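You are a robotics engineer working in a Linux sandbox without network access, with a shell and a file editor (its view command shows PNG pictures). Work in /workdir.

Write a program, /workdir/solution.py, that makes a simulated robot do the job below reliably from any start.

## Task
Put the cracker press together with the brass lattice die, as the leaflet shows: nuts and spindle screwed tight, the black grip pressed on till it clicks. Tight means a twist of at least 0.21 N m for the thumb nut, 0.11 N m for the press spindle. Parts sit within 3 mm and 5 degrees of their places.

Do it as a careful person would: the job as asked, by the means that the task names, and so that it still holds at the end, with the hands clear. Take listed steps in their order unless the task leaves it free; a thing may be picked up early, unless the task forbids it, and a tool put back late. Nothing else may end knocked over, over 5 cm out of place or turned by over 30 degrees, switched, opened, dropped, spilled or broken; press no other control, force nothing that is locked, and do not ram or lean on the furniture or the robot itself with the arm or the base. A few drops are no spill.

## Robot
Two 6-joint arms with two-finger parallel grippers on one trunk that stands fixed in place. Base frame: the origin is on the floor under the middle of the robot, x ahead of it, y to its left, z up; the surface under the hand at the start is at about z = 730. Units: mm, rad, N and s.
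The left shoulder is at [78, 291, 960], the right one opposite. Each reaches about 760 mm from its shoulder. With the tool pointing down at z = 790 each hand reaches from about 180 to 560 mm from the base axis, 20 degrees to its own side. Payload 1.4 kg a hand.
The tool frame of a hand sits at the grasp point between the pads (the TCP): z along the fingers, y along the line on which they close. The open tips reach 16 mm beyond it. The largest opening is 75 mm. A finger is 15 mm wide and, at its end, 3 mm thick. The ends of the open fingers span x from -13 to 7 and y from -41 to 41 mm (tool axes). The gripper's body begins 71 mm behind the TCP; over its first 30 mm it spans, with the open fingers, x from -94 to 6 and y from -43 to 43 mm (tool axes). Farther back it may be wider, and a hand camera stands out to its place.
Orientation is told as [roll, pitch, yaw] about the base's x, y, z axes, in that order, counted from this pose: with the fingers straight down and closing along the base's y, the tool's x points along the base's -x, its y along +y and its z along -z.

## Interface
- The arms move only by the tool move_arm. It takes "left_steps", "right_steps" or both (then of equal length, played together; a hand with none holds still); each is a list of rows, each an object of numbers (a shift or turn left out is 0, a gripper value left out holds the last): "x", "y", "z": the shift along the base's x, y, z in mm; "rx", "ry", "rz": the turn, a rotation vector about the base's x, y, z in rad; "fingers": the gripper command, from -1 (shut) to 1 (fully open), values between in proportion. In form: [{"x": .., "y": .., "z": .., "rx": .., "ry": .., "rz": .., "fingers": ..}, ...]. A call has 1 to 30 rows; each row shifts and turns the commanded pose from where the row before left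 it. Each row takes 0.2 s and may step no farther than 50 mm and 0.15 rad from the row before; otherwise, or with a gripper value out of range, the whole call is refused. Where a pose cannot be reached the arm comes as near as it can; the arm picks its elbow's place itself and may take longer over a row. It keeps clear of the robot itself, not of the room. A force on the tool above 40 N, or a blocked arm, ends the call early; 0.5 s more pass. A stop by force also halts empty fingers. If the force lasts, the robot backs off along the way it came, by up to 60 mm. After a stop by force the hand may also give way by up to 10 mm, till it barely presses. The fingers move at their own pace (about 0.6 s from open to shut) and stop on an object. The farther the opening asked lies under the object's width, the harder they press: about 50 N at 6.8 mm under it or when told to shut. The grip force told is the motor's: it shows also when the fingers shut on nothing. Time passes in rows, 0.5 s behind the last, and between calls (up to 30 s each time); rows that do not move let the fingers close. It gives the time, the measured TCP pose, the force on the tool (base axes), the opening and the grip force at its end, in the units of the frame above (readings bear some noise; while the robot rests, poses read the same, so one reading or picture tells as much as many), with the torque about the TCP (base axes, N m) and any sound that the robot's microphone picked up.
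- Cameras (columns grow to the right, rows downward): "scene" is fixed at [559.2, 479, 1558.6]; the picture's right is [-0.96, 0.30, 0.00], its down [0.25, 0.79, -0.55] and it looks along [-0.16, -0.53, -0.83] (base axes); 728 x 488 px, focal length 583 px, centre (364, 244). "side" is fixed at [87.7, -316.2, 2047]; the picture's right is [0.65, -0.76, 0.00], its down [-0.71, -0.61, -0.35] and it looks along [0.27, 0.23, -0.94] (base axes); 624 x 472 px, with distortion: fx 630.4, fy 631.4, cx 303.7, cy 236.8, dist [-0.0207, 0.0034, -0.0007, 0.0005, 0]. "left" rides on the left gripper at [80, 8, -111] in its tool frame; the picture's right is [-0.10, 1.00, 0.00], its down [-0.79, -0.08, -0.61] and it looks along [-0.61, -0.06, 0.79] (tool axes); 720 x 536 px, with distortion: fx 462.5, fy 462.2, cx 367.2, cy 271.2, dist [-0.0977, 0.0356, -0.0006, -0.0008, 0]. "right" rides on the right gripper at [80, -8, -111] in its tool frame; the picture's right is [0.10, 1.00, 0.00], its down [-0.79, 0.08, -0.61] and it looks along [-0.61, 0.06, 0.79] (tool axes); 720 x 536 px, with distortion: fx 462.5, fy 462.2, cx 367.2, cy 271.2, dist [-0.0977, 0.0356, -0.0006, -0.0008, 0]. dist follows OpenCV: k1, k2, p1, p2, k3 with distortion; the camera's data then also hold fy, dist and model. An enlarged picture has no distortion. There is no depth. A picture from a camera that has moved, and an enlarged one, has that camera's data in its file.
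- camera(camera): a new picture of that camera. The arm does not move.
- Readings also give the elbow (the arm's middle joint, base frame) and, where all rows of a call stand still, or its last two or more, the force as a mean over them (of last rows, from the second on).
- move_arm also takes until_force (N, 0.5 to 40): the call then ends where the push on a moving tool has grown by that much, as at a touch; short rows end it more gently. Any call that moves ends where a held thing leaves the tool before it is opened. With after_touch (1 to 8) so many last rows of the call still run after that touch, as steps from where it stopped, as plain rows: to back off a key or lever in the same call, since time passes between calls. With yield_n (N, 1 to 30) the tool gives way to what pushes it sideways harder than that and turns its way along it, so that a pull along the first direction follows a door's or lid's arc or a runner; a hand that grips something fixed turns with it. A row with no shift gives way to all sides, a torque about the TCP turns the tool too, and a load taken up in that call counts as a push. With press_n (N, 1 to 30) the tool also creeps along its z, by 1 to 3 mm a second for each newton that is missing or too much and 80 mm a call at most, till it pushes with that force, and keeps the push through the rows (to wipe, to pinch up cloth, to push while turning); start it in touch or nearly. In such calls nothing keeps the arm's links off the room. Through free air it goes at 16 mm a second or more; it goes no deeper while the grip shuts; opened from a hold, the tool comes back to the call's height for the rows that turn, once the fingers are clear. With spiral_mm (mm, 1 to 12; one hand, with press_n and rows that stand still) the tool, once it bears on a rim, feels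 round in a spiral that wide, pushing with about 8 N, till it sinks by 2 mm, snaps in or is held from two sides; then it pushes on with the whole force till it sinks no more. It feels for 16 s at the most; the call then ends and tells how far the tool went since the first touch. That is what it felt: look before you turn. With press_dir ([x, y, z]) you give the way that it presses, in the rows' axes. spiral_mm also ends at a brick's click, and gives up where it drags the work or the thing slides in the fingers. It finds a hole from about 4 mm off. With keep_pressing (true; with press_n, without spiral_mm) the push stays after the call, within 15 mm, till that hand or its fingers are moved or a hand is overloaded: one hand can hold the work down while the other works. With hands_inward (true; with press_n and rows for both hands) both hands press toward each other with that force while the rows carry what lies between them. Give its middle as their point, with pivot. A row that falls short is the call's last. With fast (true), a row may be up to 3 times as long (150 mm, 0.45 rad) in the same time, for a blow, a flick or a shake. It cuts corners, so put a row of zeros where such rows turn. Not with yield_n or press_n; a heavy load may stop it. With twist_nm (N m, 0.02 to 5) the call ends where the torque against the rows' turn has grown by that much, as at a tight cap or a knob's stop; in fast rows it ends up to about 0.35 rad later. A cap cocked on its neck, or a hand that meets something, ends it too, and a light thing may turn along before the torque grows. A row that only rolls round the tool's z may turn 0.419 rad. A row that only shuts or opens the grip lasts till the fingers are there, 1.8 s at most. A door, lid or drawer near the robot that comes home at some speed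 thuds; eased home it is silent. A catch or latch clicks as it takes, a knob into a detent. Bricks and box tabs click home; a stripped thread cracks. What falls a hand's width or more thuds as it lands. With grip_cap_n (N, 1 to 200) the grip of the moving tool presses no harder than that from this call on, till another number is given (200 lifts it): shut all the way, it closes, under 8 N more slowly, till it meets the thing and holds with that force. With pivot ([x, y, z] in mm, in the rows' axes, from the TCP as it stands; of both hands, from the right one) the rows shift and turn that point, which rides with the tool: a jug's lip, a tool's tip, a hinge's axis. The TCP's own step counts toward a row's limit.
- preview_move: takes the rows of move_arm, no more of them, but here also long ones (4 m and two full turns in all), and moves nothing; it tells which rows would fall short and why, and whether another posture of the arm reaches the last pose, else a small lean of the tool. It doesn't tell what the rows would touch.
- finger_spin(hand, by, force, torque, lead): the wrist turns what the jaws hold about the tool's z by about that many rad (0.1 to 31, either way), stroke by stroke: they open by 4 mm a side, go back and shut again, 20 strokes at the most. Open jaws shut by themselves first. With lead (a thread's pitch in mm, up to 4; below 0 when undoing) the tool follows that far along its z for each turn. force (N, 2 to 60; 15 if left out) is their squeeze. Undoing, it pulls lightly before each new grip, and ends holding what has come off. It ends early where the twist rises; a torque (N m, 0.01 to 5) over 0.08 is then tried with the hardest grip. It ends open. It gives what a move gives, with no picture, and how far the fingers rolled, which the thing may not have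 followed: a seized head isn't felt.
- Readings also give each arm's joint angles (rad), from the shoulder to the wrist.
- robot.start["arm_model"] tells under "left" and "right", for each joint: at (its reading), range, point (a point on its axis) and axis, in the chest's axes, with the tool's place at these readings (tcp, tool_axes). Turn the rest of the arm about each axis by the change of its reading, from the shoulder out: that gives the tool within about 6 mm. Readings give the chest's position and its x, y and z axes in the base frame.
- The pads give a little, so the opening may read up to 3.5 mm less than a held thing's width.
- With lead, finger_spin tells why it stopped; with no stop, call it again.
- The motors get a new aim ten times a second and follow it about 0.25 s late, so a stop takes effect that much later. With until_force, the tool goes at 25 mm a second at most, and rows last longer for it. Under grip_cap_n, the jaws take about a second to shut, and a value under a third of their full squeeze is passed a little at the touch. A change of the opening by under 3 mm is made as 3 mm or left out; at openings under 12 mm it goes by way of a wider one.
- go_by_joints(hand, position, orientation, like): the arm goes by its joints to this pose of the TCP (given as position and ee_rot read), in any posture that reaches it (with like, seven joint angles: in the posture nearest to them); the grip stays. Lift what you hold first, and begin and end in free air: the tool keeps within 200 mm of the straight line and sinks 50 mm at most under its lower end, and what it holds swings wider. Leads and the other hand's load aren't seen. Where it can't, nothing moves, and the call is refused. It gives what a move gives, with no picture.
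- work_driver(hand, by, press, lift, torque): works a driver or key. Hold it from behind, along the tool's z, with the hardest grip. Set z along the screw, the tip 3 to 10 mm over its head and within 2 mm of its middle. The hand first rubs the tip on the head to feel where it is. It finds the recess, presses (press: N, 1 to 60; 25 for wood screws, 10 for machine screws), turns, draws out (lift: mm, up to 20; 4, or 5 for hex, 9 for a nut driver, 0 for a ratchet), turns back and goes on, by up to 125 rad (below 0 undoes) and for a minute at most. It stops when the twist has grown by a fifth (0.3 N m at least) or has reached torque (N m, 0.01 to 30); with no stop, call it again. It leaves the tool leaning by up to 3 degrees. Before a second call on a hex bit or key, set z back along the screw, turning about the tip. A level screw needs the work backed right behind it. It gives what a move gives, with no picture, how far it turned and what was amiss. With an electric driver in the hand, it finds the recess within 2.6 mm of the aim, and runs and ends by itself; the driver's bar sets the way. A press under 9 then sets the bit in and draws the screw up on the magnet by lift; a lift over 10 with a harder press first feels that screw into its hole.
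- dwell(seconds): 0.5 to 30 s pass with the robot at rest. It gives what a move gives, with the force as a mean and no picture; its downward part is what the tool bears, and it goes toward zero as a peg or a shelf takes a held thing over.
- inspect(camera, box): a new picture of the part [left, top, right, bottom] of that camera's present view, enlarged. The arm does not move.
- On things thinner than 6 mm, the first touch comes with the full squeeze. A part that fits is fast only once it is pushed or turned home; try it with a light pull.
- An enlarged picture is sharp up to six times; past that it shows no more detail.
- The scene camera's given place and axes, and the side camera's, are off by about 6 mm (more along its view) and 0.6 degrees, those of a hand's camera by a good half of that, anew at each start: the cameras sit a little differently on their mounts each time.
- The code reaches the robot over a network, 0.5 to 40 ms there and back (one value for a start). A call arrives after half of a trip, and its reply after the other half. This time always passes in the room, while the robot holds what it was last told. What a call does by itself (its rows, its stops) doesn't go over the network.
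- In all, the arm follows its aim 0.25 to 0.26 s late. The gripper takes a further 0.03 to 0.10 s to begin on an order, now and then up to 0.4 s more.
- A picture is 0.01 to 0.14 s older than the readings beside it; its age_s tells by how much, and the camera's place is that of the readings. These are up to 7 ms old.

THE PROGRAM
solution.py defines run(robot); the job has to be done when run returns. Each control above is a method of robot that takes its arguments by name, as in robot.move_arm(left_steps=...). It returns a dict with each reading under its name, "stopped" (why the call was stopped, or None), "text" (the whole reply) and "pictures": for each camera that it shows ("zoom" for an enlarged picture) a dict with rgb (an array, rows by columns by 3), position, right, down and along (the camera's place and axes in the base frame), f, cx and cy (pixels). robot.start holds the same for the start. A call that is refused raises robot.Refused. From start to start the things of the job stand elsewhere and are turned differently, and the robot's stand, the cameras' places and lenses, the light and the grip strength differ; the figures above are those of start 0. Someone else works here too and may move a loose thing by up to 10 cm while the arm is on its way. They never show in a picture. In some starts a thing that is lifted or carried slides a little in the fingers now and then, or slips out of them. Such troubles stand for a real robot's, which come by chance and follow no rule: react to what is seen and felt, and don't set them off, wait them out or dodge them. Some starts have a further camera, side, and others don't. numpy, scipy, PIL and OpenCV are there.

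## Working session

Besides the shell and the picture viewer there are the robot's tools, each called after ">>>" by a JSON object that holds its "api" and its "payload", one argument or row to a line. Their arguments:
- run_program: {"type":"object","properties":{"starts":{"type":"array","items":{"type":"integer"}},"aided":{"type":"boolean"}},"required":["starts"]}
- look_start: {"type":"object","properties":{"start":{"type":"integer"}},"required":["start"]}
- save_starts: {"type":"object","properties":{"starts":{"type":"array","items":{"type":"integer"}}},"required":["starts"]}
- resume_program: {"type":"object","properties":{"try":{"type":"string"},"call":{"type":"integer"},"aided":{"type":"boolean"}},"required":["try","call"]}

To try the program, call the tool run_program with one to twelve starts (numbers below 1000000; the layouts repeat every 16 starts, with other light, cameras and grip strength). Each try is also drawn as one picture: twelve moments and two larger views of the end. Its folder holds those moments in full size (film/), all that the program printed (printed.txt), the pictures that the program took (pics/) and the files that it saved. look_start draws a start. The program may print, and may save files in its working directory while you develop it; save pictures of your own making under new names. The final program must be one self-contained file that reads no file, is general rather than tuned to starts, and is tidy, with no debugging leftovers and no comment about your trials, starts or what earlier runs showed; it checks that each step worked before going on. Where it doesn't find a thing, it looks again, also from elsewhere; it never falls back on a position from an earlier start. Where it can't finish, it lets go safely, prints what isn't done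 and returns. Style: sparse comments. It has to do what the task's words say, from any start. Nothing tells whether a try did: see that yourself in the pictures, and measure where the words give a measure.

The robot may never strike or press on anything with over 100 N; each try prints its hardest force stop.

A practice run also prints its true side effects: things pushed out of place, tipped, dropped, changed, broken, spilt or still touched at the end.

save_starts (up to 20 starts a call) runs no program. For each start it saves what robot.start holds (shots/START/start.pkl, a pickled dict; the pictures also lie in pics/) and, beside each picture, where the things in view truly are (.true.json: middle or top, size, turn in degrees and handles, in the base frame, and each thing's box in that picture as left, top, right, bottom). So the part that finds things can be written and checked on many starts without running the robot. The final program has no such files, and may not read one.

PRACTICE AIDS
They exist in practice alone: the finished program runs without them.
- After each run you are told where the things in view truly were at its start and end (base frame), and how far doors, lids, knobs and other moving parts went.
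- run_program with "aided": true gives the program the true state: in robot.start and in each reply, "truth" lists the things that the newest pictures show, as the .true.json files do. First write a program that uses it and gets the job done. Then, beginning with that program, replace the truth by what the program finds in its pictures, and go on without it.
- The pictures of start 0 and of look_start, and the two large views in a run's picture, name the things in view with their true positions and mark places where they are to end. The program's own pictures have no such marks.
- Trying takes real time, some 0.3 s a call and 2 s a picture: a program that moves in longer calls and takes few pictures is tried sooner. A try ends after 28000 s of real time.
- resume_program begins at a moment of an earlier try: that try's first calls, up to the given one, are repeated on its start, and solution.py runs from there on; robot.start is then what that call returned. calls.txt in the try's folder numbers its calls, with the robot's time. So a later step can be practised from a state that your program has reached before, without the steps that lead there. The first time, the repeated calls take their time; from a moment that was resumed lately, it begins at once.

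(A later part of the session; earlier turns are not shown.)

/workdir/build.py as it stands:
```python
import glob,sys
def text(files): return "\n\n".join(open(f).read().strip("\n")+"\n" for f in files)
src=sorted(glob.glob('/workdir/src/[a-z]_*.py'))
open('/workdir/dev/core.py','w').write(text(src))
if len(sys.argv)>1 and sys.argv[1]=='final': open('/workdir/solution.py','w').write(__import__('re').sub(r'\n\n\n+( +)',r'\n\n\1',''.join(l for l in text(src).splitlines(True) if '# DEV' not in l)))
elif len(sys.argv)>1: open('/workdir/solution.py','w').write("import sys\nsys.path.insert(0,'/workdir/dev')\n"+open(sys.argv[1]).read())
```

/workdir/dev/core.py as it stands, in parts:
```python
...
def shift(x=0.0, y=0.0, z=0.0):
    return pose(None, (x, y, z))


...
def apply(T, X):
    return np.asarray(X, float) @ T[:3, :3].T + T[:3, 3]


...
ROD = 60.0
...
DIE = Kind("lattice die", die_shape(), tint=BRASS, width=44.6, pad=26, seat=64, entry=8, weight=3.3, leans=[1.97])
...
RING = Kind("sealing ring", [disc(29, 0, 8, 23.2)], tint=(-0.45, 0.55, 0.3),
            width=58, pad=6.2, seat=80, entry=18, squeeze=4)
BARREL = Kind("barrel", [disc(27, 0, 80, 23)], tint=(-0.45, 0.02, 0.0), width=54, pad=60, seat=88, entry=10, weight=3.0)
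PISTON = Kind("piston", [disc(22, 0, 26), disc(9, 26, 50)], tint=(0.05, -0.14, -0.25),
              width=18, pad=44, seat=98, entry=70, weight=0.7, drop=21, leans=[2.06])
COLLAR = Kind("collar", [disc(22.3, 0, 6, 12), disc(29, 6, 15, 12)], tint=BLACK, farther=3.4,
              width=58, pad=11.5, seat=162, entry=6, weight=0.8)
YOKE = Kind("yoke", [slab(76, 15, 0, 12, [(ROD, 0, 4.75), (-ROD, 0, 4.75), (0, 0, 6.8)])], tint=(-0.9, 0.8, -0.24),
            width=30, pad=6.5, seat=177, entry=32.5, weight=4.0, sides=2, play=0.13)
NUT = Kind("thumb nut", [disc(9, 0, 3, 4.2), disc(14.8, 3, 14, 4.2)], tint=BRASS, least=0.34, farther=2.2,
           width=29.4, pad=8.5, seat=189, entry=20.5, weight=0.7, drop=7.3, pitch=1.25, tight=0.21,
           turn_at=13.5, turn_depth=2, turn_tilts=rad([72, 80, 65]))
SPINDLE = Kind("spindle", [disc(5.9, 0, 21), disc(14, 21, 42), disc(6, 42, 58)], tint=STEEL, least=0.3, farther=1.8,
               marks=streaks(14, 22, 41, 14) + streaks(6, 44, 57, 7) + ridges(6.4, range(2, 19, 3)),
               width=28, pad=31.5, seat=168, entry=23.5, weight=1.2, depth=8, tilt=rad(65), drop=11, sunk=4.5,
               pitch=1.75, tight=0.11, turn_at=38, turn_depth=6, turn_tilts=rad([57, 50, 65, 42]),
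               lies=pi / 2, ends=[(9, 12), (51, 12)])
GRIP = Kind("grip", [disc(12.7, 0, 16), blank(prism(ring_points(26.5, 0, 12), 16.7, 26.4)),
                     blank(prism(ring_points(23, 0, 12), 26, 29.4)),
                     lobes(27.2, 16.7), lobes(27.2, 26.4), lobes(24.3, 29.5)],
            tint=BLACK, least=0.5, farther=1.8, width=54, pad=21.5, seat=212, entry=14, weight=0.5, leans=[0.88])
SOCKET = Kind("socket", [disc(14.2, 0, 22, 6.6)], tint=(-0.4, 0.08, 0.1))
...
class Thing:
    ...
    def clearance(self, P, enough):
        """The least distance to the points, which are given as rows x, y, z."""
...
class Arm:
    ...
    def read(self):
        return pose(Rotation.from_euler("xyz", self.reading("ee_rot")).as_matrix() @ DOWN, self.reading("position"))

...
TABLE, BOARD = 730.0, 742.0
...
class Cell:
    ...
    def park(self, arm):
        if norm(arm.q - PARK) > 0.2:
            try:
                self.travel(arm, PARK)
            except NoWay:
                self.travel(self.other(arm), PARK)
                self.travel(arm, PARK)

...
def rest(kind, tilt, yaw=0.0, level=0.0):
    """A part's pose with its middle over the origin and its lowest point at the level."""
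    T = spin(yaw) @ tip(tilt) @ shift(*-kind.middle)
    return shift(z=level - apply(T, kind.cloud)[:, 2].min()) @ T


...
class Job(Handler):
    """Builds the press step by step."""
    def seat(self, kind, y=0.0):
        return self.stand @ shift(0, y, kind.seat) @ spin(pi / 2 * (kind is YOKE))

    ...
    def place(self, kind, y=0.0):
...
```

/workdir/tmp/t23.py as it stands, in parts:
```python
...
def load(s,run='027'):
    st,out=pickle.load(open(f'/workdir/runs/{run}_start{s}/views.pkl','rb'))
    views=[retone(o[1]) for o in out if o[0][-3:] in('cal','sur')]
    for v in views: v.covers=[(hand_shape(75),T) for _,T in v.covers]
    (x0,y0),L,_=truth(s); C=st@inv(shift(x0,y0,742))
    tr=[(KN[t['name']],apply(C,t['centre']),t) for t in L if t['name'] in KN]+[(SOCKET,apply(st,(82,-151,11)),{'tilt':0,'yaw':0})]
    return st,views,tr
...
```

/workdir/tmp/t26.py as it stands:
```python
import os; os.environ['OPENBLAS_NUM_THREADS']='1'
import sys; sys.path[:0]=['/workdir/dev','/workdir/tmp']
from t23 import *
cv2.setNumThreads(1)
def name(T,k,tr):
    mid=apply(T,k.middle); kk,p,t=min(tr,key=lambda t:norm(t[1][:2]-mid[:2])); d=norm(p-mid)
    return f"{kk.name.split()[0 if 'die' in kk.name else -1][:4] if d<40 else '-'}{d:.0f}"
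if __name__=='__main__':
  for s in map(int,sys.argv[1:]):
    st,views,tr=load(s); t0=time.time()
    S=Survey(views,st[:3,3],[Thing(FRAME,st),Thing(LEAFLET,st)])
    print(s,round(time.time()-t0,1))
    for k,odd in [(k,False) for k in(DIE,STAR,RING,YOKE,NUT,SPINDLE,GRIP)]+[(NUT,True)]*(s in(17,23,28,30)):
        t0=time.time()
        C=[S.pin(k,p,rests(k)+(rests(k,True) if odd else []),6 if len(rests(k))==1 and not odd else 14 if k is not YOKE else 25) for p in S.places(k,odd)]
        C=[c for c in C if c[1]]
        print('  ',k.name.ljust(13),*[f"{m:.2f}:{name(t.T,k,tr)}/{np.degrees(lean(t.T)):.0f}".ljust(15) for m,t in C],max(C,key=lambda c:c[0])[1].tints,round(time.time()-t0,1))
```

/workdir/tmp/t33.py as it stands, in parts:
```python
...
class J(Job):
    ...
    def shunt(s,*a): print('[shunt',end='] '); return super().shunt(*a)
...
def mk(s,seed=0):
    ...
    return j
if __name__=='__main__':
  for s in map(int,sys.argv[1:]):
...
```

>>> {"api": "run_program", "payload": {
  "starts": [100,104,108,110,113,114,116,119,120,122,124,126]
}}

```text
start 100: the program ran to its end; ended at 1988 s after 1177 calls; force stops 0; side effects: none; picture: runs/054_start100/film.png
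truly, at the start (base frame, mm): lattice die middle [593.0, -35.0, 759.0], turned -179.0 degrees; sealing ring middle [343.0, 81.0, 746.0], turned -170.0 degrees; press barrel middle [546.0, 54.0, 782.0], turned 1.0 degrees; piston middle [458.0, 210.0, 767.0], turned 120.0 degrees; barrel collar middle [552.0, 215.0, 749.0], turned 25.0 degrees; press yoke middle [339.0, -38.0, 748.0], turned 55.0 degrees; thumb nut middle [411.0, -264.0, 749.0], turned -77.0 degrees; thumb nut middle [422.0, -212.0, 749.0], turned -90.0 degrees; press spindle middle [571.0, -148.0, 756.0], turned -118.0 degrees; hand grip middle [541.0, -340.0, 757.0], turned 97.0 degrees; star die middle [350.0, 165.0, 759.0], turned -90.0 degrees; press stand middle [485.0, -75.0, 847.0], turned -90.0 degrees; plywood work board middle [570.0, -75.0, 747.0], turned -90.0 degrees; leaflet middle [734.0, -75.0, 875.0], turned -90.0 degrees
truly, at the end (base frame, mm): lattice die middle [484.0, -75.0, 823.0], turned 112.0 degrees; sealing ring middle [484.0, -75.0, 826.0], turned 137.0 degrees; press barrel middle [484.0, -75.0, 870.0], turned 24.0 degrees; piston middle [484.0, -75.0, 865.0], turned 89.0 degrees; barrel collar middle [483.0, -75.0, 911.0], turned -13.0 degrees; press yoke middle [485.0, -76.0, 925.0], turned 90.0 degrees; thumb nut middle [485.0, -15.0, 938.0], turned -23.0 degrees; thumb nut middle [484.0, -135.0, 938.0], turned 143.0 degrees; press spindle middle [485.0, -76.0, 938.0], turned -169.0 degrees; hand grip middle [485.0, -76.0, 968.0], turned 128.0 degrees; star die middle [350.0, 165.0, 759.0], turned -90.0 degrees; orange t-shirt middle [560.0, -528.0, 752.0], its own corners (two of the hem, then the upper outer ends) [[583.0, -579.0, 733.0], [554.0, -524.0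, 732.0], [622.0, -496.0, 731.0], [445.0, -572.0, 731.0]], the middle of its top edge [525.0, -483.0, 732.0], 22% lying open
The thumb nut is tight at 0.44 N m.
The thumb nut is tight at 0.30 N m.
The spindle is tight at 0.28 N m.

start 104: the program ran to its end; ended at 2166 s after 1236 calls; force stops 0; side effects: none; picture: runs/054_start104/film.png
truly, at the start (base frame, mm): lattice die middle [355.0, -20.0, 759.0], turned -107.0 degrees; sealing ring middle [338.0, 108.0, 746.0], turned 75.0 degrees; press barrel middle [463.0, 265.0, 782.0], turned -131.0 degrees; piston middle [469.0, 150.0, 767.0], turned -180.0 degrees; barrel collar middle [587.0, 231.0, 749.0], turned -160.0 degrees; press yoke middle [573.0, -28.0, 748.0], turned 87.0 degrees; thumb nut middle [531.0, -158.0, 749.0], turned -38.0 degrees; thumb nut middle [579.0, -208.0, 749.0], turned -176.0 degrees; press spindle middle [537.0, -262.0, 756.0], turned -59.0 degrees; hand grip middle [464.0, -290.0, 757.0], turned -45.0 degrees; orange t-shirt middle [560.0, -478.0, 752.0], its own corners (two of the hem, then the upper outer ends) [[583.0, -529.0, 733.0], [554.0, -474.0, 732.0], [622.0, -446.0, 731.0], [445.0, -522.0, 731.0]], the middle of its top edge [525.0, -433.0, 732.0], 22% lying open; star die middle [350.0, 215.0, 759.0], turned -90.0 degrees; folded teal t-shirt middle [443.0, -777.0, 761.0], turned -89.0 degrees; folded teal t-shirt middle [454.0, -784.0, 740.0], turned -91.0 degrees
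truly, at the end (base frame, mm): lattice die middle [484.0, -26.0, 823.0], turned -145.0 degrees; sealing ring middle [483.0, -26.0, 826.0], turned 14.0 degrees; press barrel middle [484.0, -25.0, 870.0], turned 176.0 degrees; piston middle [483.0, -25.0, 865.0], turned 165.0 degrees; barrel collar middle [484.0, -24.0, 911.0], turned 162.0 degrees; press yoke middle [484.0, -26.0, 925.0], turned 90.0 degrees; thumb nut middle [485.0, 35.0, 938.0], turned 38.0 degrees; thumb nut middle [484.0, -85.0, 938.0], turned 70.0 degrees; press spindle middle [484.0, -26.0, 938.0], turned -154.0 degrees; hand grip middle [484.0, -26.0, 968.0], turned -7.0 degrees; star die middle [350.0, 215.0, 759.0], turned -90.0 degrees; orange t-shirt middle [560.0, -478.0, 752.0], its own corners (two of the hem, then the upper outer ends) [[583.0, -529.0, 733.0], [554.0, -474.0, 732.0], [622.0, -446.0, 731.0], [445.0, -522.0, 731.0]], the middle of its top edge [525.0, -433.0, 732.0], 22% lying open
Setback: stopped in row 6 (right hand): the held thing left the tool; the commanded pose is now the measured one.
The thumb nut is tight at 0.39 N m.
The thumb nut is tight at 0.28 N m.
The spindle is tight at 0.36 N m.

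start 108: the program ran to its end; ended at 1927 s after 1104 calls; force stops 0; side effects: none; picture: runs/054_start108/film.png
truly, at the start (base frame, mm): lattice die middle [522.0, 152.0, 759.0], turned 136.0 degrees; sealing ring middle [382.0, 36.0, 746.0], turned 99.0 degrees; press barrel middle [501.0, 45.0, 782.0], turned 106.0 degrees; piston middle [641.0, -156.0, 767.0], turned 103.0 degrees; barrel collar middle [659.0, 163.0, 749.0], turned -146.0 degrees; press yoke middle [405.0, -135.0, 748.0], turned -90.0 degrees; thumb nut middle [367.0, -403.0, 749.0], turned 101.0 degrees; thumb nut middle [525.0, -446.0, 737.0], turned -176.0 degrees; press spindle middle [385.0, -258.0, 756.0], turned 82.0 degrees; hand grip middle [524.0, -264.0, 757.0], turned 119.0 degrees; star die middle [400.0, 115.0, 759.0], turned -90.0 degrees; press stand middle [535.0, -125.0, 847.0], turned -90.0 degrees; plywood work board middle [620.0, -125.0, 747.0], turned -90.0 degrees
truly, at the end (base frame, mm): lattice die middle [534.0, -125.0, 823.0], turned 143.0 degrees; sealing ring middle [534.0, -126.0, 826.0], turned 53.0 degrees; press barrel middle [534.0, -125.0, 870.0], turned 68.0 degrees; piston middle [534.0, -126.0, 865.0], turned 79.0 degrees; barrel collar middle [535.0, -125.0, 911.0], turned -158.0 degrees; press yoke middle [535.0, -126.0, 925.0], turned 90.0 degrees; thumb nut middle [534.0, -65.0, 938.0], turned 163.0 degrees; thumb nut middle [534.0, -185.0, 938.0], turned -161.0 degrees; press spindle middle [535.0, -126.0, 938.0], turned -146.0 degrees; hand grip middle [535.0, -126.0, 968.0], turned 130.0 degrees; star die middle [400.0, 115.0, 759.0], turned -90.0 degrees; orange t-shirt middle [610.0, -578.0, 752.0],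 its own corners (two of the hem, then the upper outer ends) [[633.0, -629.0, 733.0], [604.0, -574.0, 732.0], [672.0, -546.0, 731.0], [495.0, -622.0, 731.0]], the middle of its top edge [575.0, -533.0, 732.0], 22% lying open; press stand middle [534.0, -125.0, 847.0], turned -90.0 degrees
The thumb nut is tight at 0.33 N m.
The thumb nut is tight at 0.31 N m.
The spindle is tight at 0.28 N m.

start 110: the program ran to its end; ended at 2112 s after 1227 calls; force stops 0; side effects: none; picture: runs/054_start110/film.png
truly, at the start (base frame, mm): lattice die middle [439.0, 222.0, 759.0], turned -124.0 degrees; sealing ring middle [359.0, 57.0, 746.0], turned -16.0 degrees; press barrel middle [539.0, 142.0, 782.0], turned 180.0 degrees; piston middle [465.0, 125.0, 767.0], turned -90.0 degrees; barrel collar middle [549.0, 258.0, 749.0], turned 175.0 degrees; press yoke middle [314.0, -73.0, 748.0], turned -77.0 degrees; thumb nut middle [392.0, -346.0, 744.0], turned 173.0 degrees; thumb nut middle [385.0, -112.0, 749.0], turned -17.0 degrees; press spindle middle [552.0, -323.0, 756.0], turned -51.0 degrees; hand grip middle [503.0, -243.0, 757.0], turned 3.0 degrees; press stand middle [485.0, -25.0, 847.0], turned -90.0 degrees; star die middle [350.0, 215.0, 759.0], turned -90.0 degrees; plywood work board middle [570.0, -25.0, 747.0], turned -90.0 degrees; leaflet middle [734.0, -25.0, 875.0], turned -90.0 degrees
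truly, at the end (base frame, mm): lattice die middle [484.0, -26.0, 823.0], turned -124.0 degrees; sealing ring middle [484.0, -25.0, 826.0], turned -73.0 degrees; press barrel middle [484.0, -25.0, 870.0], turned 135.0 degrees; piston middle [484.0, -25.0, 865.0], turned -105.0 degrees; barrel collar middle [485.0, -25.0, 911.0], turned 145.0 degrees; press yoke middle [485.0, -24.0, 925.0], turned -90.0 degrees; thumb nut middle [484.0, -85.0, 938.0], turned 110.0 degrees; thumb nut middle [485.0, 35.0, 938.0], turned 81.0 degrees; press spindle middle [485.0, -24.0, 938.0], turned 176.0 degrees; hand grip middle [485.0, -25.0, 968.0], turned 20.0 degrees; star die middle [350.0, 215.0, 759.0], turned -90.0 degrees; orange t-shirt middle [560.0, -478.0, 752.0], its own corners (two of the hem, then the upper outer ends) [[583.0, -529.0, 733.0], [554.0, -474.0, 732.0], [622.0, -446.0, 731.0], [445.0, -522.0, 731.0]], the middle of its top edge [525.0, -433.0, 732.0], 22% lying open
Setback: stopped in row 18 (right hand): the held thing left the tool; the commanded pose is now the measured one.
The thumb nut is tight at 0.33 N m.
The thumb nut is tight at 0.31 N m.
The spindle is tight at 0.12 N m.

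start 113: the program ran to its end; ended at 2040 s after 1155 calls; force stops 0; side effects: none; picture: runs/054_start113/film.png
truly, at the start (base frame, mm): lattice die middle [441.0, 287.0, 759.0], turned -16.0 degrees; sealing ring middle [312.0, 172.0, 746.0], turned -26.0 degrees; press barrel middle [565.0, 175.0, 782.0], turned -90.0 degrees; piston middle [465.0, 175.0, 767.0], turned -90.0 degrees; barrel collar middle [585.0, 260.0, 749.0], turned -157.0 degrees; press yoke middle [368.0, 43.0, 748.0], turned 82.0 degrees; thumb nut middle [336.0, -88.0, 749.0], turned -148.0 degrees; thumb nut middle [325.0, -292.0, 740.0], turned 25.0 degrees; press spindle middle [404.0, -225.0, 756.0], turned 158.0 degrees; hand grip middle [523.0, -277.0, 757.0], turned 40.0 degrees; star die middle [350.0, 265.0, 759.0], turned -90.0 degrees; press stand middle [485.0, 25.0, 847.0], turned -90.0 degrees; plywood work board middle [570.0, 25.0, 747.0], turned -90.0 degrees
truly, at the end (base frame, mm): lattice die middle [484.0, 26.0, 823.0], turned -16.0 degrees; sealing ring middle [484.0, 26.0, 826.0], turned -3.0 degrees; press barrel middle [484.0, 25.0, 870.0], turned -135.0 degrees; barrel collar middle [484.0, 26.0, 911.0], turned 166.0 degrees; press yoke middle [485.0, 25.0, 925.0], turned 90.0 degrees; thumb nut middle [485.0, 85.0, 938.0], turned -70.0 degrees; thumb nut middle [484.0, -35.0, 938.0], turned 72.0 degrees; press spindle middle [485.0, 25.0, 938.0], turned -161.0 degrees; hand grip middle [485.0, 25.0, 968.0], turned 81.0 degrees; star die middle [350.0, 265.0, 759.0], turned -90.0 degrees; orange t-shirt middle [560.0, -428.0, 752.0], its own corners (two of the hem, then the upper outer ends) [[583.0, -479.0, 733.0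], [554.0, -424.0, 732.0], [622.0, -396.0, 731.0], [445.0, -472.0, 731.0]], the middle of its top edge [525.0, -383.0, 732.0], 22% lying open; folded teal t-shirt middle [443.0, -727.0, 761.0], turned -89.0 degrees; folded teal t-shirt middle [454.0, -734.0, 740.0], turned -91.0 degrees
Setback: the thumb nut is not where it was.
The thumb nut is tight at 0.32 N m.
The thumb nut is tight at 0.55 N m.
The spindle is tight at 0.32 N m.

start 114: the program ran to its end; ended at 1984 s after 1160 calls; force stops 0; side effects: none; picture: runs/054_start114/film.png
truly, at the start (base frame, mm): lattice die middle [465.0, 222.0, 759.0], turned 168.0 degrees; sealing ring middle [384.0, 89.0, 746.0], turned 100.0 degrees; press barrel middle [579.0, 178.0, 782.0], turned 55.0 degrees; piston middle [485.0, 111.0, 767.0], turned -19.0 degrees; barrel collar middle [582.0, 267.0, 749.0], turned 6.0 degrees; press yoke middle [355.0, -35.0, 748.0], turned -90.0 degrees; thumb nut middle [367.0, -286.0, 749.0], turned 60.0 degrees; thumb nut middle [605.0, -114.0, 749.0], turned -8.0 degrees; press spindle middle [540.0, -278.0, 756.0], turned -15.0 degrees; hand grip middle [441.0, -156.0, 757.0], turned -12.0 degrees; star die middle [350.0, 215.0, 759.0], turned -90.0 degrees; orange t-shirt middle [560.0, -478.0, 752.0], its own corners (two of the hem, then the upper outer ends) [[583.0, -529.0, 733.0], [554.0, -474.0, 732.0], [622.0, -446.0, 731.0], [445.0, -522.0, 731.0]], the middle of its top edge [525.0, -433.0, 732.0], 22% lying open; folded teal t-shirt middle [443.0, -777.0, 761.0], turned -89.0 degrees
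truly, at the end (base frame, mm): lattice die middle [484.0, -26.0, 823.0], turned 167.0 degrees; sealing ring middle [483.0, -26.0, 826.0], turned 41.0 degrees; press barrel middle [484.0, -25.0, 870.0], turned -5.0 degrees; piston middle [484.0, -26.0, 865.0], turned -36.0 degrees; barrel collar middle [484.0, -24.0, 911.0], turned -40.0 degrees; press yoke middle [485.0, -26.0, 925.0], turned -91.0 degrees; thumb nut middle [483.0, -86.0, 938.0], turned -3.0 degrees; thumb nut middle [485.0, 34.0, 938.0], turned 43.0 degrees; press spindle middle [485.0, -26.0, 938.0], turned 161.0 degrees; hand grip middle [485.0, -26.0, 968.0], turned -9.0 degrees; star die middle [350.0, 215.0, 759.0], turned -90.0 degrees; orange t-shirt middle [560.0, -478.0, 752.0], its own corners (two of the hem, then the upper outer ends) [[583.0, -529.0, 733.0], [554.0, -474.0, 732.0], [622.0, -446.0, 731.0], [445.0, -522.0, 731.0]], the middle of its top edge [525.0, -433.0, 732.0], 22% lying open
The thumb nut is tight at 0.54 N m.
The thumb nut is tight at 0.27 N m.
The spindle is tight at 0.26 N m.

start 116: the program ran to its end; ended at 2353 s after 1377 calls; force stops 0; side effects: none; picture: runs/054_start116/film.png
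truly, at the start (base frame, mm): lattice die middle [593.0, -35.0, 759.0], turned -179.0 degrees; sealing ring middle [343.0, 81.0, 746.0], turned -170.0 degrees; press barrel middle [546.0, 54.0, 782.0], turned 1.0 degrees; piston middle [458.0, 210.0, 767.0], turned 120.0 degrees; barrel collar middle [552.0, 215.0, 749.0], turned 25.0 degrees; press yoke middle [339.0, -38.0, 748.0], turned 55.0 degrees; thumb nut middle [411.0, -264.0, 749.0], turned -77.0 degrees; thumb nut middle [422.0, -212.0, 749.0], turned -90.0 degrees; press spindle middle [571.0, -148.0, 756.0], turned -118.0 degrees; hand grip middle [541.0, -340.0, 757.0], turned 97.0 degrees; star die middle [350.0, 165.0, 759.0], turned -90.0 degrees; press stand middle [485.0, -75.0, 847.0], turned -90.0 degrees; plywood work board middle [570.0, -75.0, 747.0], turned -90.0 degrees
truly, at the end (base frame, mm): lattice die middle [484.0, -75.0, 823.0], turned 112.0 degrees; sealing ring middle [484.0, -76.0, 826.0], turned 131.0 degrees; press barrel middle [483.0, -76.0, 870.0], turned 24.0 degrees; barrel collar middle [484.0, -75.0, 911.0], turned -14.0 degrees; press yoke middle [485.0, -76.0, 925.0], turned 89.0 degrees; thumb nut middle [485.0, -16.0, 938.0], turned -29.0 degrees; thumb nut middle [483.0, -136.0, 938.0], turned 140.0 degrees; press spindle middle [485.0, -76.0, 938.0], turned -169.0 degrees; hand grip middle [521.0, -260.0, 757.0], turned -149.0 degrees; star die middle [350.0, 165.0, 759.0], turned -90.0 degrees; orange t-shirt middle [560.0, -528.0, 752.0], its own corners (two of the hem, then the upper outer ends) [[583.0, -579.0, 733.0], [554.0, -524.0, 732.0], [622.0, -496.0, 731.0], [445.0, -572.0, 731.0]], the middle of its top edge [525.0, -483.0, 732.0], 22% lying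 open
The thumb nut is tight at 0.27 N m.
The thumb nut is tight at 0.25 N m.
The spindle is tight at 0.31 N m.
Setback: stopped in row 17 (right hand): the held thing left the tool; the commanded pose is now the measured one.
Setback: no way to bring the grip to the stand.
Setback: no way to bring the grip to the stand.
Setback: no way to bring the grip to the stand.
Setback: no way to bring the grip to the stand.
Setback: no way to bring the grip to the stand.
Setback: no way to bring the grip to the stand.
Setback: no way to bring the grip to the stand.
Stopped, as no way to bring the grip to the stand. Not done: put the grip on; press the grip home

start 119: the program ran to its end; ended at 2286 s after 1346 calls; force stops 0; side effects: none; picture: runs/054_start119/film.png
truly, at the start (base frame, mm): lattice die middle [495.0, 165.0, 759.0], turned -90.0 degrees; sealing ring middle [366.0, -212.0, 746.0], turned -155.0 degrees; press barrel middle [615.0, 75.0, 782.0], turned -90.0 degrees; piston middle [515.0, 75.0, 767.0], turned -90.0 degrees; barrel collar middle [601.0, 200.0, 749.0], turned 28.0 degrees; press yoke middle [362.0, -68.0, 748.0], turned 79.0 degrees; thumb nut middle [451.0, -342.0, 749.0], turned -108.0 degrees; thumb nut middle [383.0, -390.0, 743.0], turned -172.0 degrees; press spindle middle [523.0, -264.0, 756.0], turned -131.0 degrees; hand grip middle [519.0, -342.0, 757.0], turned -63.0 degrees; press stand middle [535.0, -75.0, 847.0], turned -90.0 degrees; star die middle [400.0, 165.0, 759.0], turned -90.0 degrees; plywood work board middle [620.0, -75.0, 747.0], turned -90.0 degrees
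truly, at the end (base frame, mm): lattice die middle [536.0, -75.0, 823.0], turned -138.0 degrees; sealing ring middle [535.0, -75.0, 826.0], turned -174.0 degrees; press barrel middle [536.0, -75.0, 870.0], turned -98.0 degrees; piston middle [535.0, -76.0, 865.0], turned -106.0 degrees; barrel collar middle [535.0, -75.0, 911.0], turned 16.0 degrees; press yoke middle [536.0, -76.0, 925.0], turned 89.0 degrees; thumb nut middle [535.0, -15.0, 938.0], turned -45.0 degrees; thumb nut middle [534.0, -135.0, 938.0], turned 177.0 degrees; press spindle middle [536.0, -76.0, 938.0], turned -168.0 degrees; hand grip middle [536.0, -76.0, 968.0], turned -28.0 degrees; star die middle [400.0, 165.0, 759.0], turned -90.0 degrees; orange t-shirt middle [610.0, -528.0, 752.0], its own corners (two of the hem, then the upper outer ends) [[633.0, -579.0, 733.0], [604.0, -524.0, 732.0], [672.0, -496.0, 731.0], [495.0, -572.0, 731.0]], the middle of its top edge [575.0, -483.0, 732.0], 22% lying open
Setback: the collar is not where it was.
Setback: the collar is not where it was.
Setback: stopped in row 7 (left hand): the held thing left the tool; the commanded pose is now the measured one.
The thumb nut is tight at 0.31 N m.
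The thumb nut is tight at 0.35 N m.
The spindle is tight at 0.31 N m.

start 120: the program ran to its end; ended at 2457 s after 1426 calls; force stops 0; side effects: none; picture: runs/054_start120/film.png
truly, at the start (base frame, mm): lattice die middle [355.0, -20.0, 759.0], turned -107.0 degrees; sealing ring middle [338.0, 108.0, 746.0], turned 75.0 degrees; press barrel middle [463.0, 265.0, 782.0], turned -131.0 degrees; piston middle [469.0, 150.0, 767.0], turned -180.0 degrees; barrel collar middle [587.0, 231.0, 749.0], turned -160.0 degrees; press yoke middle [573.0, -28.0, 748.0], turned 87.0 degrees; thumb nut middle [531.0, -158.0, 749.0], turned -38.0 degrees; thumb nut middle [579.0, -208.0, 749.0], turned -176.0 degrees; press spindle middle [537.0, -262.0, 756.0], turned -59.0 degrees; hand grip middle [464.0, -290.0, 757.0], turned -45.0 degrees; star die middle [350.0, 215.0, 759.0], turned -90.0 degrees; press stand middle [485.0, -25.0, 847.0], turned -90.0 degrees; orange t-shirt middle [560.0, -478.0, 752.0], its own corners (two of the hem, then the upper outer ends) [[583.0, -529.0, 733.0], [554.0, -474.0, 732.0], [622.0, -446.0, 731.0], [445.0, -522.0, 731.0]], the middle of its top edge [525.0, -433.0, 732.0], 22% lying open; plywood work board middle [570.0, -25.0, 747.0], turned -90.0 degrees; folded teal t-shirt middle [443.0, -777.0, 761.0], turned -89.0 degrees
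truly, at the end (base frame, mm): lattice die middle [484.0, -25.0, 823.0], turned -144.0 degrees; sealing ring middle [484.0, -25.0, 826.0], turned 15.0 degrees; press barrel middle [485.0, -25.0, 870.0], turned 177.0 degrees; barrel collar middle [484.0, -25.0, 911.0], turned 163.0 degrees; press yoke middle [485.0, -26.0, 925.0], turned 90.0 degrees; thumb nut middle [485.0, 35.0, 938.0], turned 0.0 degrees; thumb nut middle [484.0, -85.0, 938.0], turned -49.0 degrees; press spindle middle [485.0, -26.0, 938.0], turned -154.0 degrees; hand grip middle [485.0, -26.0, 968.0], turned -7.0 degrees; star die middle [350.0, 215.0, 759.0], turned -90.0 degrees; orange t-shirt middle [560.0, -478.0, 752.0], its own corners (two of the hem, then the upper outer ends) [[583.0, -529.0, 733.0], [554.0, -474.0, 732.0], [622.0, -446.0, 731.0], [445.0, -522.0, 731.0]], the middle of its top edge [525.0, -433.0, 732.0], 22% lying open
Setback: the yoke would not go home.
Setback: the spindle is not where it was.
The thumb nut is tight at 0.42 N m.
The thumb nut is tight at 0.29 N m.
The spindle is tight at 0.42 N m.

start 122: the program ran to its end; ended at 2111 s after 1245 calls; force stops 0; side effects: none; picture: runs/054_start122/film.png
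truly, at the start (base frame, mm): lattice die middle [432.0, 212.0, 759.0], turned -46.0 degrees; sealing ring middle [365.0, 70.0, 746.0], turned -90.0 degrees; press barrel middle [565.0, 75.0, 782.0], turned -90.0 degrees; piston middle [473.0, 109.0, 767.0], turned -11.0 degrees; barrel collar middle [632.0, 217.0, 749.0], turned -33.0 degrees; press yoke middle [355.0, -85.0, 748.0], turned -90.0 degrees; thumb nut middle [313.0, -298.0, 749.0], turned -58.0 degrees; thumb nut middle [589.0, -148.0, 749.0], turned 3.0 degrees; press spindle middle [307.0, -147.0, 756.0], turned 86.0 degrees; hand grip middle [464.0, -257.0, 757.0], turned -5.0 degrees; press stand middle [485.0, -75.0, 847.0], turned -90.0 degrees; plywood work board middle [570.0, -75.0, 747.0], turned -90.0 degrees; star die middle [350.0, 165.0, 759.0], turned -90.0 degrees; leaflet middle [734.0, -75.0, 875.0], turned -90.0 degrees
truly, at the end (base frame, mm): lattice die middle [485.0, -75.0, 823.0], turned -94.0 degrees; sealing ring middle [486.0, -75.0, 826.0], turned -139.0 degrees; press barrel middle [485.0, -75.0, 870.0], turned -105.0 degrees; piston middle [486.0, -75.0, 865.0], turned -25.0 degrees; barrel collar middle [485.0, -76.0, 911.0], turned -78.0 degrees; press yoke middle [485.0, -76.0, 925.0], turned -91.0 degrees; thumb nut middle [486.0, -15.0, 938.0], turned 22.0 degrees; thumb nut middle [483.0, -135.0, 938.0], turned -158.0 degrees; press spindle middle [485.0, -76.0, 938.0], turned -138.0 degrees; hand grip middle [485.0, -76.0, 968.0], turned 16.0 degrees; star die middle [350.0, 165.0, 759.0], turned -90.0 degrees; orange t-shirt middle [560.0, -528.0, 752.0], its own corners (two of the hem, then the upper outer ends) [[583.0, -579.0, 733.0], [554.0, -524.0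, 732.0], [622.0, -496.0, 731.0], [445.0, -572.0, 731.0]], the middle of its top edge [525.0, -483.0, 732.0], 22% lying open
Setback: the thumb nut is not where it was.
Setback: the right arm fell short.
The thumb nut is tight at 0.25 N m.
The thumb nut is tight at 0.64 N m.
The spindle is tight at 0.44 N m.

start 124: the program ran to its end; ended at 1867 s after 1043 calls; force stops 0; side effects: none; picture: runs/054_start124/film.png
truly, at the start (base frame, mm): lattice die middle [522.0, 152.0, 759.0], turned 136.0 degrees; sealing ring middle [382.0, 36.0, 746.0], turned 99.0 degrees; press barrel middle [501.0, 45.0, 782.0], turned 106.0 degrees; piston middle [641.0, -156.0, 767.0], turned 103.0 degrees; barrel collar middle [659.0, 163.0, 749.0], turned -146.0 degrees; press yoke middle [405.0, -135.0, 748.0], turned -90.0 degrees; thumb nut middle [367.0, -403.0, 749.0], turned 101.0 degrees; thumb nut middle [525.0, -446.0, 737.0], turned -176.0 degrees; press spindle middle [385.0, -258.0, 756.0], turned 82.0 degrees; hand grip middle [524.0, -264.0, 757.0], turned 119.0 degrees; press stand middle [535.0, -125.0, 847.0], turned -90.0 degrees; plywood work board middle [620.0, -125.0, 747.0], turned -90.0 degrees; star die middle [400.0, 115.0, 759.0], turned -90.0 degrees
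truly, at the end (base frame, mm): lattice die middle [534.0, -125.0, 823.0], turned 142.0 degrees; sealing ring middle [534.0, -125.0, 826.0], turned 52.0 degrees; press barrel middle [534.0, -125.0, 870.0], turned 67.0 degrees; piston middle [533.0, -126.0, 865.0], turned 88.0 degrees; barrel collar middle [534.0, -124.0, 911.0], turned -155.0 degrees; press yoke middle [535.0, -126.0, 925.0], turned 90.0 degrees; thumb nut middle [535.0, -65.0, 938.0], turned -151.0 degrees; thumb nut middle [534.0, -185.0, 938.0], turned 175.0 degrees; press spindle middle [535.0, -126.0, 938.0], turned -148.0 degrees; hand grip middle [535.0, -126.0, 968.0], turned 135.0 degrees; star die middle [400.0, 115.0, 759.0], turned -90.0 degrees; orange t-shirt middle [610.0, -578.0, 752.0], its own corners (two of the hem, then the upper outer ends) [[633.0, -629.0, 733.0], [604.0, -574.0, 732.0], [672.0, -546.0, 731.0], [495.0, -622.0, 731.0]], the middle of its top edge [575.0, -533.0, 732.0], 22% lying open; press stand middle [535.0, -125.0, 847.0], turned -90.0 degrees
The thumb nut is tight at 0.37 N m.
The thumb nut is tight at 0.40 N m.
The spindle is tight at 0.42 N m.

start 126: the program ran to its end; ended at 2019 s after 1132 calls; force stops 0; side effects: none; picture: runs/054_start126/film.png
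truly, at the start (base frame, mm): lattice die middle [439.0, 222.0, 759.0], turned -124.0 degrees; sealing ring middle [359.0, 57.0, 746.0], turned -16.0 degrees; press barrel middle [539.0, 142.0, 782.0], turned 180.0 degrees; piston middle [465.0, 125.0, 767.0], turned -90.0 degrees; barrel collar middle [549.0, 258.0, 749.0], turned 175.0 degrees; press yoke middle [314.0, -73.0, 748.0], turned -77.0 degrees; thumb nut middle [392.0, -346.0, 744.0], turned 173.0 degrees; thumb nut middle [385.0, -112.0, 749.0], turned -17.0 degrees; press spindle middle [552.0, -323.0, 756.0], turned -51.0 degrees; hand grip middle [503.0, -243.0, 757.0], turned 3.0 degrees; press stand middle [485.0, -25.0, 847.0], turned -90.0 degrees; star die middle [350.0, 215.0, 759.0], turned -90.0 degrees; plywood work board middle [570.0, -25.0, 747.0], turned -90.0 degrees
truly, at the end (base frame, mm): lattice die middle [484.0, -25.0, 823.0], turned -131.0 degrees; sealing ring middle [484.0, -25.0, 826.0], turned -69.0 degrees; press barrel middle [485.0, -25.0, 870.0], turned 135.0 degrees; piston middle [484.0, -26.0, 865.0], turned -105.0 degrees; barrel collar middle [484.0, -25.0, 911.0], turned 145.0 degrees; press yoke middle [485.0, -24.0, 925.0], turned -91.0 degrees; thumb nut middle [484.0, -85.0, 938.0], turned -160.0 degrees; thumb nut middle [485.0, 35.0, 938.0], turned 27.0 degrees; press spindle middle [485.0, -24.0, 938.0], turned 174.0 degrees; hand grip middle [485.0, -25.0, 968.0], turned 29.0 degrees; star die middle [350.0, 215.0, 759.0], turned -90.0 degrees; orange t-shirt middle [560.0, -478.0, 752.0], its own corners (two of the hem, then the upper outer ends) [[583.0, -529.0, 733.0], [554.0, -474.0, 732.0], [622.0, -446.0, 731.0], [445.0, -522.0, 731.0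]], the middle of its top edge [525.0, -433.0, 732.0], 22% lying open
Setback: stopped in row 6 (left hand): the held thing left the tool; the commanded pose is now the measured one.
The thumb nut is tight at 0.33 N m.
The thumb nut is tight at 0.33 N m.
The spindle is tight at 0.34 N m.
```

View /workdir/runs/054_start116/film.png

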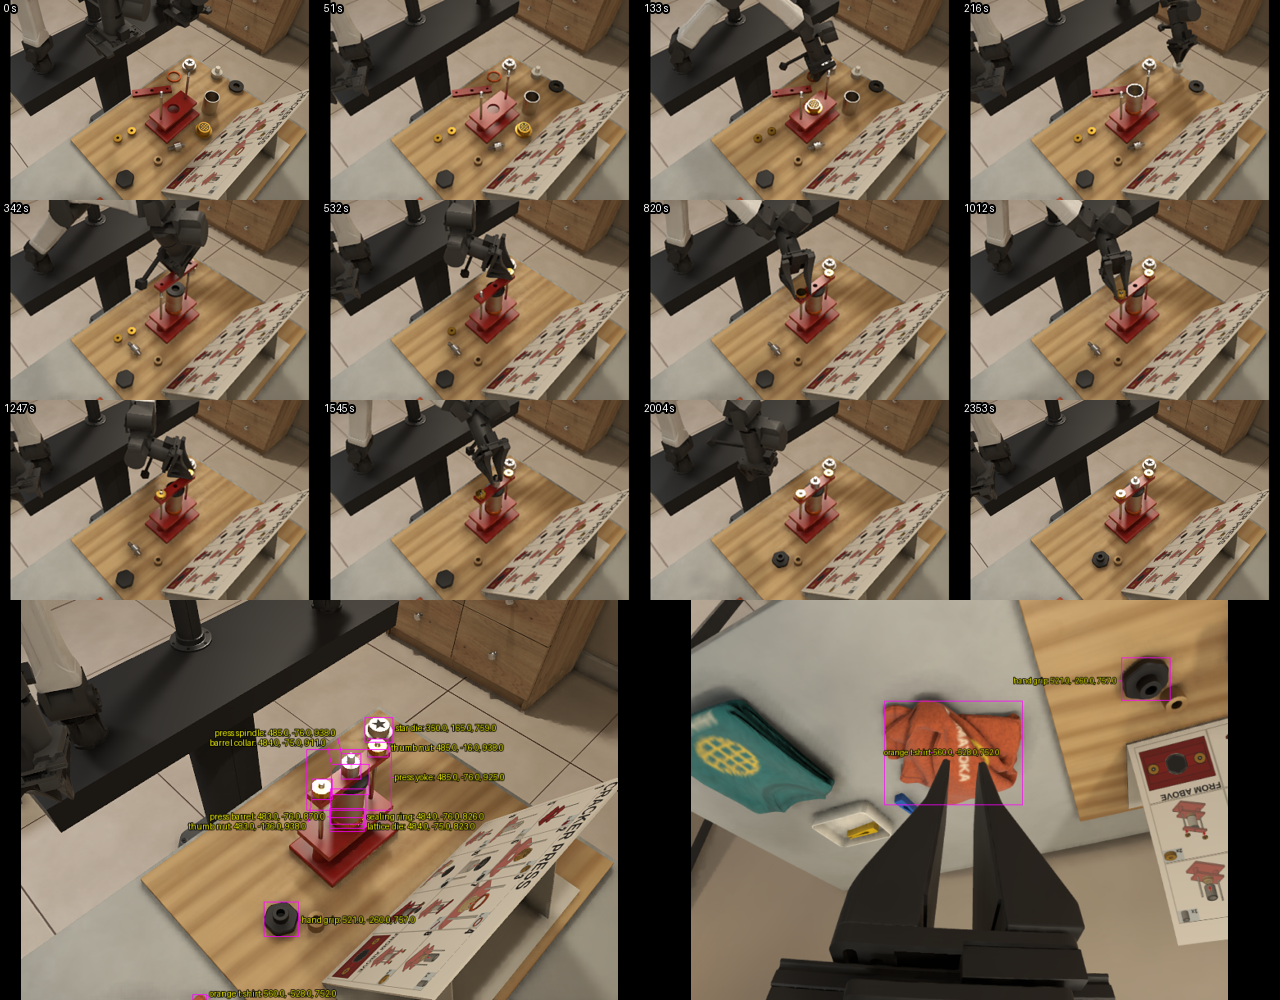

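```bash
cd /workdir; ls runs/054_start116/pics | wc -l; ls runs/054_start116/pics | tail -30 | tr '\n' ' '; ls runs/054_start116/film
```

```text
570
951_right.json 951_right.png 953_right.json 953_right.png 955_right.json 955_right.png 960_right.json 960_right.png 962_right.json 962_right.png 964_right.json 964_right.png 968_right.json 968_right.png 974_right.json 974_right.png 981_right.json 981_right.png 983_right.json 983_right.png 986_right.json 986_right.png 990_right.json 990_right.png 992_right.json 992_right.png 996_right.json 996_right.png 998_right.json 998_right.png 00_0s.png
01_51s.png
02_133s.png
03_216s.png
04_342s.png
05_532s.png
06_820s.png
07_1012s.png
08_1247s.png
09_1545s.png
10_2004s.png
11_2353s.png
```

```bash
cd /workdir/tmp; python3 ../build.py; cat > t40.py <<'E'
from t33 import *
ORDER=[DIE,RING,BARREL,PISTON,COLLAR,YOKE,NUT,NUT,SPINDLE,GRIP]
def scene(s,kind,tilt,rng):
    j=mk(s); ys=[ROD,-ROD]
    for k in ORDER[:ORDER.index(kind)]:
        j.loose.remove(next(t for t in j.loose if t.kind is k)); j.fixed.append(Thing(k,j.seat(k,ys.pop(0) if k is NUT else 0)))
    for t in [t for t in j.loose if t.kind is kind][1:]: t.kind=SOCKET
    th=next(t for t in j.loose if t.kind is kind)
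    for a in j.arms: j.park(a)
    while True:
        p=th.middle+rng.normal(0,35,3); T=shift(p[0],p[1],BOARD)@rest(kind,tilt,rng.uniform(0,2*pi)); o=p-j.centre
        if -170<o[0]<130 and abs(o[1])<285 and all(t.clearance(apply(T,kind.cloud).T,9)>5 for t in j.things if t is not th): break
    th.T=T; return j,th
if __name__=='__main__':
  J.shunt=lambda s,*a:(s.__setattr__('ns',s.ns+1),Job.shunt(s,*a))[1]
  for name in sys.argv[1].split(','):
    kind=getattr(core,name)
    for tilt in ([float(x) for x in sys.argv[2].split(',')] if sys.argv[2:] else (pi/2,pi,*kind.leans)):
        tilt=pi if tilt>3 else pi/2 if abs(tilt-pi/2)<.01 else tilt
        out=[]; t0=time.time(); rng=np.random.default_rng(1)
        for s in (32,33,36,39,40,44,45,46):
            j,th=scene(s,kind,tilt,rng); j.ns=0
            try: j.place(kind,ROD*(kind is NUT)); out.append(str(j.ns))
            except Trouble as e: out.append(f'X{j.ns}'+('' if 'no way to bring' in str(e) else f'({str(e)[:25]})'))
        print(name,round(tilt,2),' '.join(out),'cpu',round(time.time()-t0),flush=True)
E
(timeout 560 python3 t40.py GRIP,NUT,COLLAR > o1.txt 2>&1 &) ; timeout 560 python3 t40.py DIE,PISTON,BARREL,RING,SPINDLE > o2.txt 2>&1; cat o1.txt o2.txt | cut -c1-200
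```

```text
Traceback (most recent call last):
  File "/workdir/tmp/t40.py", line 22, in <module>
    j,th=scene(s,kind,tilt,rng); j.ns=0
         ~~~~~^^^^^^^^^^^^^^^^^
  File "/workdir/tmp/t40.py", line 6, in scene
    j.loose.remove(next(t for t in j.loose if t.kind is k)); j.fixed.append(Thing(k,j.seat(k,ys.pop(0) if k is NUT else 0)))
                   ~~~~^^^^^^^^^^^^^^^^^^^^^^^^^^^^^^^^^^^
StopIteration
DIE 1.57 X1 X0(no clear way for the left) X1 0 0 X1 0 0 cpu 18
[sight lattice die 0.88] DIE 3.14 X1 X1 X1 X1 X1 X1 X1 X1 cpu 24
DIE 1.97 X1 X1 X1 0 0 X1 X1 0 cpu 19
[sight piston 0.82] [views 2 3] Traceback (most recent call last):
  File "/workdir/tmp/t40.py", line 22, in <module>
    j,th=scene(s,kind,tilt,rng); j.ns=0
         ~~~~~^^^^^^^^^^^^^^^^^
  File "/workdir/tmp/t40.py", line 6, in scene
    j.loose.remove(next(t for t in j.loose if t.kind is k)); j.fixed.append(Thing(k,j.seat(k,ys.pop(0) if k is NUT else 0)))
                   ~~~~^^^^^^^^^^^^^^^^^^^^^^^^^^^^^^^^^^^
StopIteration
```

```bash
cd /workdir; python3 - <<'E'
import cv2,glob,json,numpy as np,re
ims=[]
for s,y0 in ((113,25),(116,-75),(120,-25)):
    fs=sorted(glob.glob(f'runs/054_start{s}/pics/*_left.png')+glob.glob(f'runs/054_start{s}/pics/*_right.png'),key=lambda f:int(f.split('/')[-1].split('_')[0]))
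    fs=[f for f in fs if 120<int(f.split('/')[-1].split('_')[0])<230]
    best=[]
    for f in fs:
        j=json.load(open(f[:-3]+'json')); p=np.array(j['position']); d=np.array([485,y0,905])-p
        if np.linalg.norm(d)<230: best.append((f,j,d))
    pick=best[-12::2] if s!=0 else best
    row=[]
    for f,j,d in [best[i] for i in np.linspace(len(best)*.45,len(best)-1,8).astype(int)]:
        u=j['cx']+j['f']*(d@j['right'])/(d@j['along']); v=j['cy']+j['f']*(d@j['down'])/(d@j['along'])
        im=cv2.getRectSubPix(cv2.imread(f),(280,280),(u,v)); im=cv2.resize(im,(160,160)); cv2.putText(im,f'{s}:'+f.split('/')[-1][:3],(2,12),0,.45,(0,255,255)); row.append(im)
    ims.append(np.hstack(row))
cv2.imwrite('tmp/a.png',np.vstack(ims))
E
```

```text
(no output)
```

View /workdir/tmp/a.png

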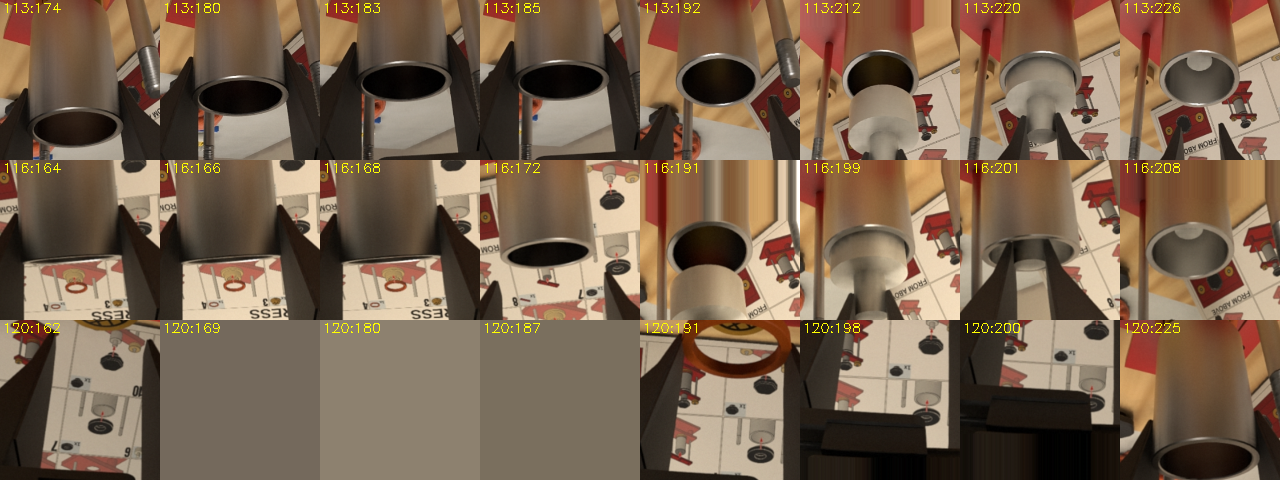

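```bash
cd /workdir; python3 - <<'E'
import cv2,glob,json,numpy as np,re
s,y0=120,-25
fs=sorted(glob.glob(f'runs/054_start{s}/pics/*_left.png')+glob.glob(f'runs/054_start{s}/pics/*_right.png'),key=lambda f:int(f.split('/')[-1].split('_')[0]))
row=[]
for f in fs:
    if not 238<int(f.split('/')[-1].split('_')[0])<290: continue
    j=json.load(open(f[:-3]+'json')); p=np.array(j['position']); d=np.array([485,y0,905])-p
    if np.linalg.norm(d)>230: continue
    u=j['cx']+j['f']*(d@j['right'])/(d@j['along']); v=j['cy']+j['f']*(d@j['down'])/(d@j['along'])
    im=cv2.getRectSubPix(cv2.imread(f),(280,280),(u,v)); im=cv2.resize(im,(150,150)); cv2.putText(im,f'{s}:'+f.split('/')[-1][:3],(2,12),0,.45,(0,255,255)); row.append(im)
cv2.imwrite('tmp/a.png',np.hstack(row[:8]))
E
cd tmp; python3 - <<'E'
s=open('t40.py').read()
s=s.replace("j.loose.remove(next(t for t in j.loose if t.kind is k)); j.fixed","[j.loose.remove(t) for t in [t for t in j.loose if t.kind is k][:1]]; j.fixed")
s=s.replace("    th=next(t for t in j.loose if t.kind is kind)\n","    if not any(t.kind is kind for t in j.loose): j.loose.append(Thing(kind,shift(*j.centre+(0,200,0))))\n    th=next(t for t in j.loose if t.kind is kind)\n")
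s=s.replace("if __name__=='__main__':\n","if __name__=='__main__':\n  J.face=Job.face; J.tour=Job.tour\n")
open('t40.py','w').write(s)
E
(timeout 560 python3 t40.py GRIP,NUT,COLLAR > o1.txt 2>&1 &) ; timeout 560 python3 t40.py PISTON,BARREL,RING,SPINDLE > o2.txt 2>&1; sleep 20; cat o1.txt o2.txt | cut -c1-200
```

```text
GRIP 1.57 0 0 0 0 0 X1 0 0 cpu 13
GRIP 3.14 X1 X1 X1 X1 X1 X1 X1 X1 cpu 42
GRIP 0.88 0 0 0 0 0 0 0 0 cpu 6
NUT 1.57 0 0 0 0 0 0 0 0 cpu 1
NUT 3.14 0 0 0 0 0 0 0 0 cpu 1
COLLAR 1.57 0 0 X1 0 0 0 0 0 cpu 13
COLLAR 3.14 X1 X1 X1 X1 X1 X1 X1 X1 cpu 44
PISTON 1.57 X1 1 1 0 X1 1 X1 X1 cpu 49
PISTON 3.14 X1 X1 X1 X1 X1 X1 X1 X1 cpu 46
PISTON 2.06 X1 X1 X1 X1 X1 X1 X1 X1 cpu 47
BARREL 1.57 0 X0(no clear way for the left) X1 0 0 0 0 0 cpu 13
BARREL 3.14 X1 X1 X1 X1 X1 X1 X1 X1 cpu 23
RING 1.57 0 0 0 0 0 0 0 0 cpu 12
RING 3.14 X1 X1 X1 X1 X1 X1 X1 X1 cpu 41
SPINDLE 1.57 1 0 1 0 0 0 0 0 cpu 17
SPINDLE 3.14 1 1 1 1 1 1 1 1 cpu 49
```

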